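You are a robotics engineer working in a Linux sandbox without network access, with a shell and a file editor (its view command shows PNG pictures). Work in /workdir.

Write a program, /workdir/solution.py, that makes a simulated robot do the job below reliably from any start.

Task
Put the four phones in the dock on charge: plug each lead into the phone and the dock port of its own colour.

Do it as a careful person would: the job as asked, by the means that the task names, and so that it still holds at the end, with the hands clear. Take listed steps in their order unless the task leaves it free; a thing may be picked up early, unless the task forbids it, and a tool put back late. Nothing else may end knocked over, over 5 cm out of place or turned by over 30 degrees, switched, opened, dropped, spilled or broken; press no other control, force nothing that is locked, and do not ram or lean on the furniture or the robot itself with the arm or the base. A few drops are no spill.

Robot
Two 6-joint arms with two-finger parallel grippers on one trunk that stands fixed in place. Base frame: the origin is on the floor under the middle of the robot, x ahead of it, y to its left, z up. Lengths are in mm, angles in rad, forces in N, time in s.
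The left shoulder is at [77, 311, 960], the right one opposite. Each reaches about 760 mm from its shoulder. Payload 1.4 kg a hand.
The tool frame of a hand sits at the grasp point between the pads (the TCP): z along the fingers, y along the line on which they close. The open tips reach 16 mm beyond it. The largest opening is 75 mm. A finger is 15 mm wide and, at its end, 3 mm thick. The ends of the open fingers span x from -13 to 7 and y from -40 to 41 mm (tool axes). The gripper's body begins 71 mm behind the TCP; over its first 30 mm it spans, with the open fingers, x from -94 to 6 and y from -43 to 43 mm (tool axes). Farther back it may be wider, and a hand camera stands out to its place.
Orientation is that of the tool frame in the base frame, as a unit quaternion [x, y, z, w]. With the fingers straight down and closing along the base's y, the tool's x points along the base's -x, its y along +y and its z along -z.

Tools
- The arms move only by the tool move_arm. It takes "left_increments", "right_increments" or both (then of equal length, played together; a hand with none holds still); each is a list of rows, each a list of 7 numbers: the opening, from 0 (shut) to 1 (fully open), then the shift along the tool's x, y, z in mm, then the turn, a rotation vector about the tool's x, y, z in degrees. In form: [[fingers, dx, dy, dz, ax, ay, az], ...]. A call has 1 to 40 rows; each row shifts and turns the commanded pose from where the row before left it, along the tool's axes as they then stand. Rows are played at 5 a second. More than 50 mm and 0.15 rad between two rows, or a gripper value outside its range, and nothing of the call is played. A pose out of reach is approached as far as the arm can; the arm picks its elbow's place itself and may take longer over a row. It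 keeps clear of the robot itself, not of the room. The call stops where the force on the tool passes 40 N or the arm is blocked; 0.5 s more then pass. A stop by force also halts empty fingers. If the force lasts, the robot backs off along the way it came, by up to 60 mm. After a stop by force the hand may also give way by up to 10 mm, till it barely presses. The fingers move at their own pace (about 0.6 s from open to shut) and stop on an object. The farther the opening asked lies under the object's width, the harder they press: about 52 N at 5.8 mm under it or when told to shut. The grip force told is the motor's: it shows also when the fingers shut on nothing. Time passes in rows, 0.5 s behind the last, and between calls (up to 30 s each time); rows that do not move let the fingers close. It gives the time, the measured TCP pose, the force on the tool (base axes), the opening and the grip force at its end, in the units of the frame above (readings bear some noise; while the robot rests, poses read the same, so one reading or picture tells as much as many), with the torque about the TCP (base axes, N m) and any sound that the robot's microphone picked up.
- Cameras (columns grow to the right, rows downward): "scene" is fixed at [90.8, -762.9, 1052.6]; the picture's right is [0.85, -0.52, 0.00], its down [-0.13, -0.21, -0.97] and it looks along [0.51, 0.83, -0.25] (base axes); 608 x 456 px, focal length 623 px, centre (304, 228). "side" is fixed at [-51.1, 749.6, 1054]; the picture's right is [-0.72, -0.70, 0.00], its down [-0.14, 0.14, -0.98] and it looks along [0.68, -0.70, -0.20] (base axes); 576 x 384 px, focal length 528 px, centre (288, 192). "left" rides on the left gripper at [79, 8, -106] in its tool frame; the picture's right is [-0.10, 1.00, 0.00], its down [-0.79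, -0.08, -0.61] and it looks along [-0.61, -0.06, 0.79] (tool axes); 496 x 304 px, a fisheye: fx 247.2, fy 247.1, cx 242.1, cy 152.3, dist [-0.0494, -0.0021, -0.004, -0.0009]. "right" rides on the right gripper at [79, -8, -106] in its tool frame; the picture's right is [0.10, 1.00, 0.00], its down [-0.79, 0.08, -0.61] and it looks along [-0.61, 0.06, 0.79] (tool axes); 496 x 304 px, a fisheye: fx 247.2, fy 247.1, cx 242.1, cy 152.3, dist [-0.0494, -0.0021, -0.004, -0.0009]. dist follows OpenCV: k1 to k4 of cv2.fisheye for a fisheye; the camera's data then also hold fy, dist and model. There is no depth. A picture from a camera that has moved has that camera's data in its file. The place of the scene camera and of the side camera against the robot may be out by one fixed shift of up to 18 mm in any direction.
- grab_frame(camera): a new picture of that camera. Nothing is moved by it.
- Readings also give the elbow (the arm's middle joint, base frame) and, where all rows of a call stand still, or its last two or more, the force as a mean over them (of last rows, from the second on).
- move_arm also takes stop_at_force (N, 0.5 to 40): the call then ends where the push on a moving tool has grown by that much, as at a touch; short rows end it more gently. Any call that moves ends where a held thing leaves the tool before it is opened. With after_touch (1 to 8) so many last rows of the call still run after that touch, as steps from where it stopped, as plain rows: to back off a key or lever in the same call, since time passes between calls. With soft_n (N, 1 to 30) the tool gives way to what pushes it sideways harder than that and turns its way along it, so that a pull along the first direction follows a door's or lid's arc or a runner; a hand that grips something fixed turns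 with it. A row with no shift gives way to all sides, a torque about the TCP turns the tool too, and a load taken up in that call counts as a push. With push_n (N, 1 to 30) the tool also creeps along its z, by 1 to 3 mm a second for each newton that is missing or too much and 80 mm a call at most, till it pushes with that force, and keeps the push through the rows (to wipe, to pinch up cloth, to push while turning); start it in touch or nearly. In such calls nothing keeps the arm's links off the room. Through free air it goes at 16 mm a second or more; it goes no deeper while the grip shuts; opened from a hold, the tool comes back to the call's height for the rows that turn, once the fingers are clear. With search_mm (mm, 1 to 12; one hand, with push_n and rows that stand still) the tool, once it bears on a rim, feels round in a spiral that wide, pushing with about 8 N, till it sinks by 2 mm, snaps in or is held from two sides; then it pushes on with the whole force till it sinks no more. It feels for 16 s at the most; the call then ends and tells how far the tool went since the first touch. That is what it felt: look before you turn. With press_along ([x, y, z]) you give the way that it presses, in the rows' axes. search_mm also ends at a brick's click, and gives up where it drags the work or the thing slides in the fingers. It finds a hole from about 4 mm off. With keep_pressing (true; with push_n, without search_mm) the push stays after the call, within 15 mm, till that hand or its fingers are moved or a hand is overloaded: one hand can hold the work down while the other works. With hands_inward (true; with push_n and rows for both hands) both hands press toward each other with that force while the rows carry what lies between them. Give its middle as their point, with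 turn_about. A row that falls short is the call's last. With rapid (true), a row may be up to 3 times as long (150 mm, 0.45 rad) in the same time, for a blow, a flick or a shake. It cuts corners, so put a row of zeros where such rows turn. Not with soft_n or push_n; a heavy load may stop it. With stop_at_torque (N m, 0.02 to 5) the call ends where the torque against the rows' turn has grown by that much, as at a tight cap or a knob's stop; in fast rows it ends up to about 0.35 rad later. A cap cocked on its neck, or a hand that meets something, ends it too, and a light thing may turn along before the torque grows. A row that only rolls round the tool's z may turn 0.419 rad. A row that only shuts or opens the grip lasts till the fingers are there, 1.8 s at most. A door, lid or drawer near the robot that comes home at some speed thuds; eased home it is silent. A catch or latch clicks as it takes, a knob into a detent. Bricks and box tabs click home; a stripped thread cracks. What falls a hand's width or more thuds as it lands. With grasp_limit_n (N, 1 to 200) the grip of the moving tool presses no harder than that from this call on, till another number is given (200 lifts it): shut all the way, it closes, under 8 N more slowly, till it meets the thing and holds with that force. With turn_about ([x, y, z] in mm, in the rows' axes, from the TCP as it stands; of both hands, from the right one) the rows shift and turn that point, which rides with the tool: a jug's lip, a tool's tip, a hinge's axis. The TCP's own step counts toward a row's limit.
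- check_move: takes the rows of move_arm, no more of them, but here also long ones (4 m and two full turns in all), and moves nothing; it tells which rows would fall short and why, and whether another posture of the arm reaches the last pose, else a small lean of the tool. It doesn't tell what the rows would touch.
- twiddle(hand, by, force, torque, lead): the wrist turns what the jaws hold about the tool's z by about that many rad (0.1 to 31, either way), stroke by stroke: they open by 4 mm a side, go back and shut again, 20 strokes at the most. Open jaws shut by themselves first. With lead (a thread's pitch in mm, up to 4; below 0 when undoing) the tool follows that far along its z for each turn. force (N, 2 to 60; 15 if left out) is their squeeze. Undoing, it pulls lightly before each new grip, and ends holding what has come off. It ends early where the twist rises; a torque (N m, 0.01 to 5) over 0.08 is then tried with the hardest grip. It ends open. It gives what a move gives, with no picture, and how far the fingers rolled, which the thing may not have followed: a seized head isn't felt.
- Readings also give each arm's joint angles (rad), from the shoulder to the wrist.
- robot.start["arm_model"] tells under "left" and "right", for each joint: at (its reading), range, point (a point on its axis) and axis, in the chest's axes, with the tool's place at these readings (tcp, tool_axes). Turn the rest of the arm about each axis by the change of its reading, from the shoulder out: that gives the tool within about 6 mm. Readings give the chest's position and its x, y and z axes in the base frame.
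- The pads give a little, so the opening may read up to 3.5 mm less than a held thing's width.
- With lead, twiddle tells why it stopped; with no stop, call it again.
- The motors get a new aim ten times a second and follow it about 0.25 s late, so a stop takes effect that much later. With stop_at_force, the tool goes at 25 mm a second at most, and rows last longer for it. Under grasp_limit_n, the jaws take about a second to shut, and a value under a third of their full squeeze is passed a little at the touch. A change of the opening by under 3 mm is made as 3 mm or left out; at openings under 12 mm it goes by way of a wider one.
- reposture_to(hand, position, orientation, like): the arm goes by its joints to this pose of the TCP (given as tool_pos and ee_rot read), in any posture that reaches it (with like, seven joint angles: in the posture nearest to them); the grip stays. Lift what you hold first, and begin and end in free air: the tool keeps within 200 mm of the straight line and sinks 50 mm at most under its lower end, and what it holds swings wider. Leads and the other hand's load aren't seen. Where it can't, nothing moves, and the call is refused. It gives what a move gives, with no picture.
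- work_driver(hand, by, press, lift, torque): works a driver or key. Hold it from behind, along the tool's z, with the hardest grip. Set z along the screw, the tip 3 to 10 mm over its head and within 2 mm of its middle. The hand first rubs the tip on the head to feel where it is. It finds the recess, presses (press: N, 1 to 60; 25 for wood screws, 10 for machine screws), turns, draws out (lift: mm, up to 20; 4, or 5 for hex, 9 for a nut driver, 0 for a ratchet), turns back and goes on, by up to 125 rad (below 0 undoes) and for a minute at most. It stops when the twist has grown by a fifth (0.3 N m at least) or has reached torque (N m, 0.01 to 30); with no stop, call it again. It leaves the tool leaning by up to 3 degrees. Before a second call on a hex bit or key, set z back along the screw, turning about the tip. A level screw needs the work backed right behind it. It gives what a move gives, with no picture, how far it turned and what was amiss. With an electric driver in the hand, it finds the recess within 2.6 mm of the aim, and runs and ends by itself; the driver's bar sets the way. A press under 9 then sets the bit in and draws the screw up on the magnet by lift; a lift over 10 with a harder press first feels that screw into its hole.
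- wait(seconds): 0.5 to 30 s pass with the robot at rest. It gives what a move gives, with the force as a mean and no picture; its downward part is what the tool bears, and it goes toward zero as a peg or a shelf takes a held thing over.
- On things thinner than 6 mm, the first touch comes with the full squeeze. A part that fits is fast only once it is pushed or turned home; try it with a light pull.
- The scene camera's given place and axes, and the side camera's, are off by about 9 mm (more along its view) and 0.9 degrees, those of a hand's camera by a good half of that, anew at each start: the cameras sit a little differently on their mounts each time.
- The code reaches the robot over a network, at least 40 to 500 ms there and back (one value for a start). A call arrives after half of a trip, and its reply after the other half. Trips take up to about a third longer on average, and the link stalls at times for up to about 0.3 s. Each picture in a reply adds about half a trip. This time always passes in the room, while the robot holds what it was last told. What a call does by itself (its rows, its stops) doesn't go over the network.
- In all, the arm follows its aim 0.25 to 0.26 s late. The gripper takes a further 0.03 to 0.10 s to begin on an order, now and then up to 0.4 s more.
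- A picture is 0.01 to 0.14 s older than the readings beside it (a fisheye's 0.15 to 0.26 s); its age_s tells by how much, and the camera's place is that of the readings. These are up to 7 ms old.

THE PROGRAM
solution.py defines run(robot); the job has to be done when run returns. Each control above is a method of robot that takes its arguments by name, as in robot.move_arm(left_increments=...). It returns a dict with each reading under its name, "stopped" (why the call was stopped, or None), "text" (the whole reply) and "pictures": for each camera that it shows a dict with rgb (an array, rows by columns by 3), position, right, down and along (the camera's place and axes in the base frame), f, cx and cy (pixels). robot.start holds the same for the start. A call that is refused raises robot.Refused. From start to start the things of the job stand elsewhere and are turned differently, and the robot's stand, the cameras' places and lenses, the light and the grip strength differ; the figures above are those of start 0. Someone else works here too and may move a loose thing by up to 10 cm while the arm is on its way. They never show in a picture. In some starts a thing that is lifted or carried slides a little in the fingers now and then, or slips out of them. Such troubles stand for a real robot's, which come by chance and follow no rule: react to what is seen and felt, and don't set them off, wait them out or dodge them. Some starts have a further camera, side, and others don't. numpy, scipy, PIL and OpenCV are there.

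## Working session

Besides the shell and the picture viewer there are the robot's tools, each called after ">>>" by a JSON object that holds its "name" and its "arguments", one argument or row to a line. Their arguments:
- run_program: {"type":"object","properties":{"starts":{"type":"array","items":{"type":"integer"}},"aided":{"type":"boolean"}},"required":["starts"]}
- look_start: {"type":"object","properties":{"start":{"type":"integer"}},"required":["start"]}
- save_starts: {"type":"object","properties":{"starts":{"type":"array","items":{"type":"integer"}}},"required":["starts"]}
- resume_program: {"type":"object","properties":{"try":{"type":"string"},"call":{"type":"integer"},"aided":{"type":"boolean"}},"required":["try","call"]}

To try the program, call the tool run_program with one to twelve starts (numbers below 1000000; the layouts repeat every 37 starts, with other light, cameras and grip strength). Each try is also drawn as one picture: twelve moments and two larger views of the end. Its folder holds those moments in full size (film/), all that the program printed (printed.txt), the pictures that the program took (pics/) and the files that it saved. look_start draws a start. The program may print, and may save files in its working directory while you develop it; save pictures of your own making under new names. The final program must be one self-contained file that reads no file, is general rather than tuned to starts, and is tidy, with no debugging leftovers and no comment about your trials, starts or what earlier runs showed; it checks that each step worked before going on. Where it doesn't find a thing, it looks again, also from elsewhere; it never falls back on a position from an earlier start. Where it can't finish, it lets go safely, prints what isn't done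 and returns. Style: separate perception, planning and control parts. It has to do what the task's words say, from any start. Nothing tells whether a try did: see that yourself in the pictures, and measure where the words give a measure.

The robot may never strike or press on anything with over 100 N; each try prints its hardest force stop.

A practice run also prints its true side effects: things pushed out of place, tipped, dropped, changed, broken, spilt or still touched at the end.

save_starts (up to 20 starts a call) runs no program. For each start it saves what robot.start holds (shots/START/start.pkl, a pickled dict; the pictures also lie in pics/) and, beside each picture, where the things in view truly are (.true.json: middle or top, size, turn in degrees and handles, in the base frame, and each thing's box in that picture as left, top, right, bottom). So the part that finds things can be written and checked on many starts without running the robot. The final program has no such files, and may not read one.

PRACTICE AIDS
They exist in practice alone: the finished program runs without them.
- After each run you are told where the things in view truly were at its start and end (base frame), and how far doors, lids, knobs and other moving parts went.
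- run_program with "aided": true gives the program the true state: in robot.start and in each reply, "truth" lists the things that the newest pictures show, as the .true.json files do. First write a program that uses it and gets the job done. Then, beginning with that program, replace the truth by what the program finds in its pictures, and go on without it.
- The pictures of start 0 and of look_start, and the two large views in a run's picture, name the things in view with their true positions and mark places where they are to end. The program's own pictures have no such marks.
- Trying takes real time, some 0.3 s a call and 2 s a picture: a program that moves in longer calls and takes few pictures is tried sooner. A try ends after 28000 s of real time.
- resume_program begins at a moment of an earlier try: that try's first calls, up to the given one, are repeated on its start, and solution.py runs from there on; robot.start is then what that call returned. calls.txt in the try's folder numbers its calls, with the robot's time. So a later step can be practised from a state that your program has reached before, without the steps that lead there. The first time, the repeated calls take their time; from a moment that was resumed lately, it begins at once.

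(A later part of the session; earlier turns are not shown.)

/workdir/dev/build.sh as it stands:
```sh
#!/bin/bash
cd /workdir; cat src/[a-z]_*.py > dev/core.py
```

View /workdir/runs/052_start15/pics/133_right.png

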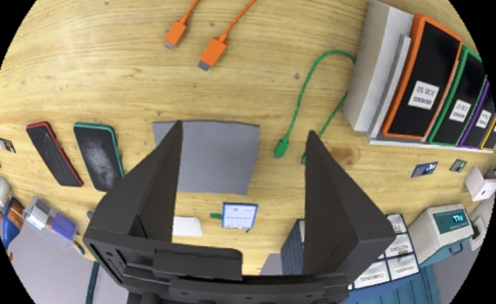

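```bash
cd /workdir; ls runs | sed -n '/04[1-9]/p' | tr '\n' ' '; echo; ls dev; cat dev/x16.py dev/x17.py dev/x18.py; cat dev/stub_main.py; cat dev/res.sh; cat solution.py
```

```text
041_start51 041_start53 041_start54 041_start55 041_start56 041_start57 041_start58 041_start59 041_start60 041_start61 041_start62 041_start63 042_start15 043_start15 044_start15 045_start15 046_start15 047_start15 047_start51 047_start59 048_start51 049_start51 
__pycache__
build.sh
core.py
core_old.py
crop.py
dbg.py
docks.pkl
e1.py
e2.py
e3.py
e4.py
e5.py
ed.py
edge.py
ev.pkl
ev.py
evshow.py
exp1.py
exp_push.py
fit.py
full.sh
h1.py
harness.py
hues.pkl
hues.py
kin.py
lay.py
lay2.py
lay3.py
log.sh
mkset.py
mont.py
off.py
old_core.py
old_perception1.py
p1.py
p2.py
pin.py
probe2.py
q1.py
q2.py
r1.py
r2.py
r3.py
r4.py
r5.py
r6.py
r7.py
r8.py
r9.py
rail.py
rail2.py
rail3.py
raw.py
res.sh
s.sh
set.pkl
sheet.py
shots.py
stub_main.py
stub_ready.py
sum.sh
summ.py
t1.py
t10.py
t11.py
t12.py
t13.py
t14.py
t15.py
t16.py
t17.py
t18.py
t19.py
t2.py
t3.py
t4.py
t5.py
t6.py
t7.py
t8.py
t9.py
truths.pkl
u1.py
u10.py
u11.py
u2.pkl
u2.py
u3.py
u4.py
u5.py
u6.py
u7.py
u8.py
u9.py
vis.py
w1.py
w2.py
w3.py
w4.py
w6.py
w7.py
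w8.py
w9.py
x1.py
x15.py
x16.py
x17.py
x18.py
x2.py
x3.py
x4.py
xlib.py
from harness import *
def state(robot,paint):
    robot.grab_frame(camera='scene')
    T=robot.T
    return {k.split()[0]:(v['centre'],v.get('yaw')) for k,v in T.items() if k in('charging dock','orange phone','yellow phone') or k in (f'wide {COLOURS[paint]} plug',f'slim {COLOURS[paint]} plug') or k==f'{COLOURS[paint]} lead'}
def view(job,arm,slot):
    arm.fly_near(hand_pose((100,arm.sign*290,120),0,5)); job.look_for_lead(arm,slot,[])
def go(job,robot,slot,x,distance,up):
    arm=job.own_arm(slot); side=arm.sign; way=-side*Y_AXIS
    view(job,arm,slot); P(state(robot,slot))
    touching=hand_at(level(x,side*(DOCK_HALF_WIDTH+3),26),10,-side*25)
    P('clear',clearance(carry(touching,hand_hull(0)),DOCK_BOXES),carry(touching,[0,0,-50]))
    before=shifted(touching,-8*way)
    P(arm.can_reach(*route(arm.hand,before)))
    arm.fly(at_height(before,75),0); arm.look()
    arm.move(before,speed=60); arm.settle(before); arm.brace()
    force,aim,pushed=6*way,3.0,0.0
    while pushed<distance and force@way<32:
        arm.press(shifted(touching,aim*way),force+up*(force@way)*Z_AXIS)
        pushed=max(0,(arm.hand[:3,3]-touching[:3,3])@way-3)
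        step=np.clip(pushed+3-aim,0,3); aim+=step
        P(robot.n,hand6(arm.hand),force,arm.force,state(robot,slot))
        force=force+2.0*(step<1.5)*way
    arm.ease_off((pushed-4)*way)
    view(job,arm,slot); P(state(robot,slot))
def brief(robot,paint):
    s=state(robot,paint); return [s[k][0] for k in ('orange','yellow',COLOURS[paint],'wide') if k in s]
def lift(job,robot,slot,x,distance):
    arm=job.own_arm(slot); other=arm.partner
    pose={}
    for a in (other,arm):
        side=a.sign; way=-side*Y_AXIS
        pose[a]=touching=hand_at(level(x,side*(DOCK_HALF_WIDTH+3),22),10,-side*50)
        before=shifted(touching,-8*way)
        P(a.can_reach(*route(a.hand,before)))
        a.fly(at_height(before,75),0); a.look()
        a.move(before,speed=60); a.settle(before); a.brace()
    def pr(a,f,up=0,dy=0,dz=0): a.press(shifted(pose[a],(0,dy,dz)),-a.sign*f*Y_AXIS+up*Z_AXIS)
    def log(*t): P(robot.n,*t,hand6(arm.hand)[:3],arm.force,hand6(other.hand)[:3],other.force,brief(robot,slot))
    for f in (6,12,17):
        pr(other,f); pr(arm,f); log(f)
    for up in (3,6,8,10,12,14,16):
        pr(arm,17,up,0,3); log('up',up)
        if arm.hand[2,3]>36: break
    for d in np.arange(5,distance+1,5):
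        pr(other,13,0,-arm.sign*d); pr(arm,19,up,-arm.sign*d,5); log('d',d)
    for f in (12,):
        pr(other,f,0,-arm.sign*d); pr(arm,f,0,-arm.sign*d)
    for a in (arm,other): a.ease_off((0,-arm.sign*d+4*a.sign,0))
    park(other)
    view(job,arm,slot); P(state(robot,slot))
def low(job,robot):
    arm=job.right
    for p,yaw,tilt in (((110,-205,22),75,50),((130,-200,16),60,50),((40,-205,20),70,50)):
        h=hand_pose(p,yaw,tilt); ok=arm.can_reach(*route(arm.hand,h)); P(ok)
        if ok: arm.fly(h,75); arm.look(); P(robot.n,arm.camera[:3,3]); arm.move(shifted(h,(0,-10,60)))
def lift2(job,robot,slot,x,distance,F=18,UP=(3,6,9,12,14,16,18)):
    arm=job.own_arm(slot); other=arm.partner
    pose,point={},{}
    for a,opening,roll in ((other,0,30),(arm,75,40)):
        side=a.sign; way=-side*Y_AXIS
        point[a]=np.array([0,side*opening/2,0.])
        pose[a]=touching=hand_at(level(x,side*(DOCK_HALF_WIDTH+(0 if opening else 3)),22),18,-side*roll)@frame(origin=-point[a])
        before=shifted(touching,-8*way)
        P(a.can_reach(*route(a.hand,before)),clearance(carry(before,hand_hull(opening)),DOCK_BOXES))
        a.fly(shifted(before,(0,0,45)),opening); a.look()
        a.move(before,speed=60); a.settle(before); a.brace()
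    def pr(a,f,up=0,dy=0,dz=0): a.press(shifted(pose[a],(0,dy,dz)),-a.sign*f*Y_AXIS+up*Z_AXIS,point[a])
    def log(*t): P(robot.n,*t,carry(arm.hand,point[arm]),arm.force,hand6(other.hand)[:3],other.force,brief(robot,slot))
    for f in (6,12,F):
        pr(other,f); pr(arm,f); log(f)
    z0=carry(arm.hand,point[arm])[2]
    for up in UP:
        pr(arm,F,up,0,0); log('up',up)
        if carry(arm.hand,point[arm])[2]>z0+12: break
    for d in np.arange(5,distance+1,5):
        pr(other,F-6,0,-arm.sign*d); pr(arm,F+3,up,-arm.sign*d,0); log('d',d)
    for f in (12,):
        pr(arm,f,0,-arm.sign*d); pr(other,f,0,-arm.sign*d)
    for a in (arm,other): a.ease_off((0,-arm.sign*d+4*a.sign,0))
    park(other)
    view(job,arm,slot); P(state(robot,slot))
from harness import *
def verbose():
    press=Arm.press
    def press2(a,hand,force,point=(0,0,0)):
        q0=a.angles.copy(); goal=a.calibration.angles(hand,a.angles)[0]
        press(a,hand,force,point)
        r=a.robot.last; rep=np.array(r[a.side+'_joint angles'])[Chain.JOINTS]
        aim=a.chain.inverse(a.command,a.angles)[0]
        J=a.chain.forward(a.angles)[1]
        felt=J.T@np.r_[a.force,1000*np.array(r[a.side+'_ft_torque'])+np.cross(a.read[:3,:3]@-TIP_CORNER,a.force)]
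        with np.printoptions(precision=1):
            P('PRESS',a.side,N(),'F',force,'felt',a.force,'\n   goal-q0',1000*(goal-q0),'q-q0',1000*(a.angles-q0),'rep-q',1000*(rep-a.angles),'lag',1000*a.braced[1],
              '\n   K(aim-q-lag)',Chain.STIFFNESS*(aim-a.angles-a.braced[1])/1000,'felt tq',-felt/1000,'q',a.angles)
    Arm.press=press2
def brief():
    press=Arm.press
    def press2(a,hand,force,point=(0,0,0)):
        press(a,hand,force,point); a.robot.grab_frame(camera='scene'); t=a.robot.T['charging dock']
        P(N(),'F',force,'felt',a.force,'hand',hand6(a.hand),t['centre'][:2],t['yaw'])
    Arm.press=press2
from harness import *
def st(robot):
    robot.grab_frame(camera='side' if 'side' in robot.start['pictures'] else 'scene'); robot.grab_frame(camera='scene'); T=robot.T
    return [T[k]['centre'] for k in ('orange phone','yellow phone','green lead') if k in T]
def view(job,arm,slot):
    arm.fly_near(hand_pose((100,arm.sign*290,120),0,5)); job.look_for_lead(arm,slot,[])
def go(job,robot,arm,y=173.5,tilt=10,distance=28):
    s=arm.sign; way=-s*Y_AXIS
    hand=hand_pose((141.5,s*y,51),-s*90,tilt)
    def log(*t): P(robot.n,*t,hand6(arm.hand),arm.force,arm.width,st(robot))
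    arm.fly(shifted(hand,(0,-s*25,30)),75); arm.look(); P(CTX['sight'],CTX['jump'])
    above=shifted(hand,10*Z_AXIS)
    arm.opening=18; arm.move(above); arm.settle(above,tolerance=(.6,.6,1)); arm.look(); P(CTX['sight'],CTX['jump']); arm.settle(above,tolerance=(.6,.6,1))
    arm.brace(); log('above')
    for z,f in ((56,0),(52,0),(51,3),(51,6)):
        arm.press(at_height(hand,z),-f*Z_AXIS); log(z,f)
    arm.look(); arm.set_opening(0); log('shut')
    arm.photograph()
    hand=arm.hand
    for f in (0,6,10,13,16,19,22):
        arm.press(at_height(hand,arm.hand[2,3]+1),f*Z_AXIS); log('up',f)
        if arm.hand[2,3]-hand[2,3]>5+0.3*f: break
    z=arm.hand[2,3]; gone=0; g=4
    for _ in range(14):
        arm.press(shifted(at_height(hand,z),(gone+3)*way),f*Z_AXIS+g*way); log('side',g)
        step=(arm.hand-hand)[:3,3]@way-gone; gone+=step; g+=2*(step<2)
        if gone-.3*g>distance or arm.width<1 or g>20: break
    arm.ease_off((gone-.3*g)*way); log('down')
    arm.set_opening(18); arm.move(shifted(arm.hand,30*Z_AXIS)); view(job,arm,2); log('end')
import sys; sys.path.insert(0,'/workdir/dev')
from harness import *
def run(robot):
    robot=Spy(robot); instrument()
    try: core.run(robot)
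    except Exception: P(traceback.format_exc())
    P('time',time.time()-robot.t0)
#!/bin/bash
# res.sh RUN CALL "python statement on job": write a solution.py that goes on from a frozen job
cat > /workdir/solution.py <<X
import sys; sys.path.insert(0,'/workdir/dev')
from harness import *
def run(robot):
    robot=Spy(robot); instrument()
    job=thaw('/workdir/runs/$1/job%03d.pkl'%$2,robot)['job']
    try:
        $3
    except Exception: P(traceback.format_exc())
    P('time',time.time()-robot.t0)
X
import sys; sys.path.insert(0,'/workdir/dev')
from harness import *
def run(robot):
    robot=Spy(robot); instrument()
    job=thaw('/workdir/runs/051_start15/job%03d.pkl'%42,robot)['job']
    try:
        import x18; x18.go(job,robot,job.right)
    except Exception: P(traceback.format_exc())
    P('time',time.time()-robot.t0)
```

```bash
cd /workdir; cat dev/harness.py dev/pin.py; cat dev/sum.sh dev/s.sh dev/log.sh dev/full.sh dev/shots.py
```

```text
"""dev only: wraps the robot and the program's steps to log them"""
import sys,pickle,time,traceback,functools
sys.path.insert(0,'/workdir/dev')
import core
from core import *
np.set_printoptions(precision=1,suppress=True,linewidth=220)
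OUT=[None]; SPY=[None]; KEEP=[True]
def P(*a):
    if OUT[0] is None: OUT[0]=open('out.txt','w')
    print(*a,file=OUT[0],flush=True)
class Spy:
    def __init__(s,robot):
        s.robot=robot; s.start=robot.start; s.Refused=robot.Refused; s.n=0; s.T={}; s.last=robot.start; s.upd(robot.start); s.t0=time.time(); s.pics=0; SPY[0]=s
    def upd(s,r):
        for t in r.get('truth',[]): s.T[t['name']]=t
    def __getattr__(s,name):
        f=getattr(s.robot,name)
        def g(**k):
            r=f(**k); s.n+=1; s.upd(r)
            if 'left_tool_pos' in r: s.last=r
            if r.get('stopped') or 'out of reach' in r['text'] and name=='move_arm': P('   !!',s.n,r.get('stopped'),[l for l in r['text'].split('\n') if 'reach' in l])
            if name=='check_move' and 'fall short' in r['text']: P('      check',s.n,r['text'][:160].replace('\n',' '))
            if True:
                for l in r['text'].split('\n'):
                    if 'sound' in l or 'heard' in l: P('      ',s.n,l[:120])
            return r
        return g
    def show(s,name):
        t=s.T.get(name); d=s.T.get('charging dock')
        if not t or not d: return None
        D=level(*d['centre'][:2],720,d['yaw']+90)@level(-72,0,0)
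        return carry(invert(D),t['centre']).round(0),round((t.get('yaw',0)-d['yaw']+180)%360-180),t.get('tilt')
def dump(name,obj):
    pickle.dump(obj,open(name+'.pkl','wb'))
def keep(arm,picture,tag,**more):
    dump('%03d_%s'%(arm.robot.n,tag),dict(data=picture.data,hand=arm.hand,mount=arm.mount,width=arm.width,read=arm.read,angles=arm.angles,truth=dict(arm.robot.T),dock=arm.calibration.dock,paints=arm.dock.paints,occupied=[(s,h.name) for s,h in arm.dock.occupied],load=arm.load,doubt=arm.calibration.doubt(arm.angles),**more))
_init=Picture.__init__
def init(self,data): _init(self,data); self.data=data
Picture.__init__=init
def pose6(T): return np.r_[T[:3,3],Rotation.from_matrix(T[:3,:3]).as_euler('ZYX',degrees=True)]
def hand6(H): return np.r_[H[:3,3],Rotation.from_matrix(H[:3,:3]@np.diag([-1,1,-1])).as_euler('ZYX',degrees=True)]
def freeze(name,job,**more):
    arms=[job.left,job.right]; r=arms[0].robot
    for a in arms: a.robot=None
    job.tried=[]
    dump(name,dict(job=job,n=r.n,**more))
    for a in arms: a.robot=r
    P('frozen',name,'at call',r.n)
def thaw(path,spy):
    d=pickle.load(open(path,'rb')); j=d['job']
    for a in (j.left,j.right): a.robot=spy; a.adrift=getattr(a,'adrift',False); a.posture=spy.start[a.side+'_joint angles']
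    j.plugged,j.dock.occupied,j.dock.latched=({(s,WIDE if sh==WIDE else SLIM) for s,sh in S} for S in (j.plugged,j.dock.occupied,j.dock.latched))
    if not hasattr(j,'takers'): j.takers={(s,h):j.own_arm(s) for s in range(4) for h in (WIDE,SLIM)}
    j.takers={(s,WIDE if h==WIDE else SLIM):a for (s,h),a in j.takers.items()}
    j.tried=[]; j.combs=0; j.dock.popped=False
    spy.n=d['n']; return d
def wrap(owner,name,after=None,before=None):
    if not hasattr(owner,name): return
    f=getattr(owner,name)
    @functools.wraps(f)
    def g(*a,**k):
        if before: before(*a,**k)
        try: r=f(*a,**k)
        except Trouble as e:
            if not getattr(e,'told',0): P(SPY[0].n,'TROUBLE in',name,e); e.told=1
            raise
        if after: after(r,*a,**k)
        return r
    setattr(owner,name,g)
N=lambda:SPY[0].n
def lead_truth(paint): return {sh.name:SPY[0].show(f'{sh.name} {COLOURS[paint]} plug') for sh in (WIDE,SLIM)}
CTX={}
def instrument():
    look=Arm.look
    def look2(a,*x,**k):
        H=a.hand; p=look(a,*x,**k); CTX['jump']=untwist(invert(H)@a.hand)
        if KEEP[0]: keep(a,p,a.side,sighted=a.sighting is not None)
        CTX['sight']=a.sighting and (a.sighting.inliers,round(float(a.sighting.share),2))
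        if np.abs(CTX['jump']).max()>4 or a.sighting is None: P('     look',N(),a.side,hand6(a.hand).round(0),CTX['jump'],CTX['sight'])
        return p
    Arm.look=look2
    fp=core.fit_plug
    def fp2(*a,**k):
        r=fp(*a,**k); CTX.setdefault('fits',[]).append(r); return r
    core.fit_plug=fp2
    def clear(*a,**k): CTX['fits']=[]
    def shares(): s=[round(float(f.share),2) for f,_ in CTX['fits']]; return s if len(s)<5 else (s[0],max(s))
    wrap(core,'locate_dock',lambda r,a:P(N(),'located',a.side,a.calibration.state[:10],untwist(invert(a.given_mount)@a.mount)[:3]))
    wrap(core,'find_plugs',lambda r,p,c,b,paint,sh:P('  ',N(),'plugs',COLOURS[paint],[(l.shape.name,pose6(l.pose)[:4].round(0),round(float(l.quality),2),round(l.distance)) for l in r]))
    def told(r,nm,pl,f):
        if r is None or r.way: P('  ',N(),'plan',nm,pl.shape.name,'fussy' if f else '',*([None] if r is None else [hand6(r.hand).round(0),r.opening,hand6(r.way[-1]).round(0)]))
        else: P('  ',N(),'grip',hand6(r.hand).round(0),r.opening)
    wrap(core,'plan_grip',lambda r,a,pl,o,f:told(r,'grip',pl,f))
    wrap(core,'plan_shift',lambda r,a,t,pl,o,f:told(r,'shift',pl,f))
    wrap(core,'plan_draw',lambda r,a,t,pl,o,f,k:told(r,k,pl,f))
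    wrap(core,'plan_comb',lambda r,a,s,h:P('  ',N(),'plan comb',r and [hand6(w).round(0) for w in r]))
    wrap(core,'rake',lambda r,a,w:P(N(),'raked',hand6(a.hand),a.force))
    def tk(r,j):
        t=''.join(a.side[0] for a in j.takers.values())
        if t!=CTX.get('tk'): P(N(),'takers',t)
        CTX['tk']=t
    wrap(Job,'share_out_ports',tk)
    wrap(core,'plan_room',lambda r,*a:P(N(),'room',r))
    wrap(core,'push_dock',lambda r,a,*d:P(N(),'pushed dock',*([SPY[0].T['charging dock']['centre']] if SPY[0].T else [])))
    wrap(core,'touch_bench',lambda r,a,h:P('  ',N(),'touch',hand6(a.hand),'aim',hand6(h)[:2],a.force))
    wrap(core,'pick_up',lambda r,a,g:P(N(),'picked',g.plug.shape.name,'w',a.width,untwist(invert(flat(g.plug.pose,g.plug.shape.height/2))@g.hand@r)[[0,2,4]],shares()),clear)
    def tipinfo(a,shape,held,aim): return pose6(invert(aim)@a.hand@held@level(shape.tip,0,0))
    def tr(a,shape,aim):
        slot=int(np.argmin([abs(port_pose(k,shape)[1,3]-aim[1,3]) for k in range(4)]))
        return [SPY[0].show(f'{shape.name} {COLOURS[a.dock.paints[slot]]} plug')] if SPY[0].T else []
    wrap(core,'find_held_plug',lambda r,p,m,shape,paint,held:P('  ',N(),'in hand',None if r is None else untwist(invert(held)@r)[[0,2,4]],*([SPY[0].show(f'{shape.name} {COLOURS[paint]} plug')] if SPY[0].T else [])))
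    wrap(core,'plan_carry',lambda r,a,shape,held,*x:P('  ',N(),'carry',[pose6(h@held)[:3].round(0) for h in r]))
    wrap(core,'hold_dock',lambda r,a,y:P(N(),'hold',hand6(a.hand),a.force))
    wrap(core,'line_up',lambda r,a,shape,held,aim:P('  ',N(),'lined up',tipinfo(a,shape,held,aim),CTX['sight'],a.force,*tr(a,shape,aim)))
    def prepush(a,shape,held,aim,pu): CTX['push']=(shape,held,aim)
    def pushed(r,a,shape,held,aim,pu): CTX['push']=None; P('  ',N(),'pushed',r,a.force,*tr(a,shape,aim))
    wrap(core,'push_in',pushed,prepush)
    def looked(r,a,*x,**k):
        if CTX.get('push'):
            shape,held,aim=CTX['push']; P('      ',N(),'tip',tipinfo(a,shape,held,aim),'F',a.force,*tr(a,shape,aim))
    wrap(Arm,'look',looked)
    for n in ('insert','examine_plug','grasp_in_port','check_hold','sight_dock','close_on'): wrap(core,n)
    wrap(core,'put_down',lambda r,a,way:P(N(),'put down',hand6(way[-1])))
    wrap(core,'pinch_cord',lambda r,a,g:P(N(),'pinched',a.width))
    def settled(r,a,*x,**k):
        if CTX.get('push'):
            shape,held,aim=CTX['push']; P('      ',N(),'tip~',tipinfo(a,shape,held,aim)[:3],'F',a.force)
    wrap(Arm,'settle',settled)
    wrap(core,'find_seated_plug',lambda r,p,c,shape,paint,port:P(N(),'seated',shape.name,COLOURS[paint],r and round(r,1),shares(),*([lead_truth(paint)] if SPY[0].T else [])),clear)
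    wrap(Job,'approach_lead'); wrap(Job,'recover',None,lambda j:(P('-- recover'),CTX.update(push=None)))
    wrap(Job,'connect',None,lambda j,slot,*a,**k:j.loose(slot) and (P('== connect',slot,'t',round(time.time()-SPY[0].t0)),freeze('job%03d'%N(),j)))
    wrap(Job,'finish',lambda r,j:P('FINISHED',len(j.plugged),'calls',N(),'clock',SPY[0].last['clock']))
from dbg import *
cases=[('041_start59',53,1),('041_start58',324,2),('033_start15',479,2),('041_start51',665,2),('036_start38',282,2),('041_start53',53,1)]
ims=[]
for run,n,slot in cases:
    p,d=kept(glob.glob(f'../runs/{run}/{n:03d}_*t.pkl')[0]); cam=d['hand']@d['mount']; s=1 if slot<2 else -1
    x,y=np.meshgrid(np.arange(-40,250,.4),np.arange(165,265,.4))
    uv=p.project(carry(invert(cam),np.dstack([x,s*y,0*x+2])))
    im=(255*(Picture.sample(p.rgb,uv).clip(0,255)/255)**.7).astype(np.uint8)[...,::-1].copy()
    im[50,100:460:6]=(0,0,255)
    cv2.putText(im,f'{run} {cam[:3,3].round()}',(3,240),0,.55,(0,0,255),2); ims.append(im)
    line=np.array([[[xx,s*(185+o),2] for xx in range(-8,153,8)] for o in (2,4,7,11)])
    uv=p.project(carry(invert(cam),line))
    print(run); print((10*Picture.sample(p.likeness,uv)[...,slot]*Picture.sample(p.visible,uv)).astype(int))
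cv2.imwrite('/workdir/v/a.png',grid(ims,2))
#!/bin/bash
# sum.sh PREFIX: one line a run
for d in /workdir/runs/$1*; do f=$d/out.txt; [ -f $f ] || continue
echo "$(basename $d) $(grep FINISHED $f | cut -c1-60) picks $(grep -c '^[0-9]* picked' $f) shifts $(grep -c 'put down' $f) pushF $(grep -c 'pushed False' $f) $(grep -c Traceback $f | sed 's/^0$//')"
grep "TROUBLE" $f | sed 's/TROUBLE in //' | cut -c1-90 | head -${N:-8} | sed 's/^/      /'; done
#!/bin/bash
# s.sh RUN from to: very short log, repeated lines dropped
bash /workdir/dev/log.sh "$@" | grep -v "in hand\|lined up\| hold \|heard\|frozen\|located" | sed "s/'//g; s/\[ /[/g; s/\. / /g; s/\.,/,/g; s/\.\]/]/g; s/[()]//g" | awk '{k=$0; sub(/^ *[0-9]+ /,"",k); if(!(k in seen) || $1+0>seen[k]+60) print; seen[k]=$1+0}'
#!/bin/bash
# log.sh RUN [from to]: the short log
grep -v "look \|touch\| tip \| tip~ \|[0-9] grip \|  check " /workdir/runs/$1/out.txt | sed 's/array//g; s/  */ /g; s/np.float64//g' | awk -v a=${2:-0} -v b=${3:-99999} '{n=$1+0; if(n>0)c=n; if(c>=a&&c<=b)print}' | cut -c1-${W:-170}
#!/bin/bash
sed 's/array//g; s/  */ /g; s/np.float64//g' /workdir/runs/$1/out.txt | awk -v a=${2:-0} -v b=${3:-99999} '{n=$1+0; if($1=="look"||$1=="check"||$1=="!!")n=$2+0; if(n>0)c=n; if(c>=a&&c<=b)print}' | cut -c1-${W:-190}
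from dbg import *
run,out,cols,k=sys.argv[1],sys.argv[2],int(sys.argv[3]),float(sys.argv[4])
ims=[]
for n in sys.argv[5:]:
    r=run
    if ':' in n: r,n=n.split(':'); r=run.split('_start')[0]+'_start'+r
    f=sorted(glob.glob(f'/workdir/runs/{r}/[0-9]*_*t.pkl'),key=lambda f:abs(int(f.split('/')[-1].split('_')[0])-int(n)+.1))[0]
    p,d=kept(f); im=canvas(p,k); cv2.putText(im,r[4:]+' '+f.split('/')[-1][:-4],(3,16),0,.55,(0,0,255),2); ims.append(im)
cv2.imwrite('/workdir/v/'+out,grid(ims,cols))
```

```bash
cd /workdir; bash dev/build.sh; cp dev/stub_main.py solution.py; cp -r src bak/src_052
```

```text
(no output)
```

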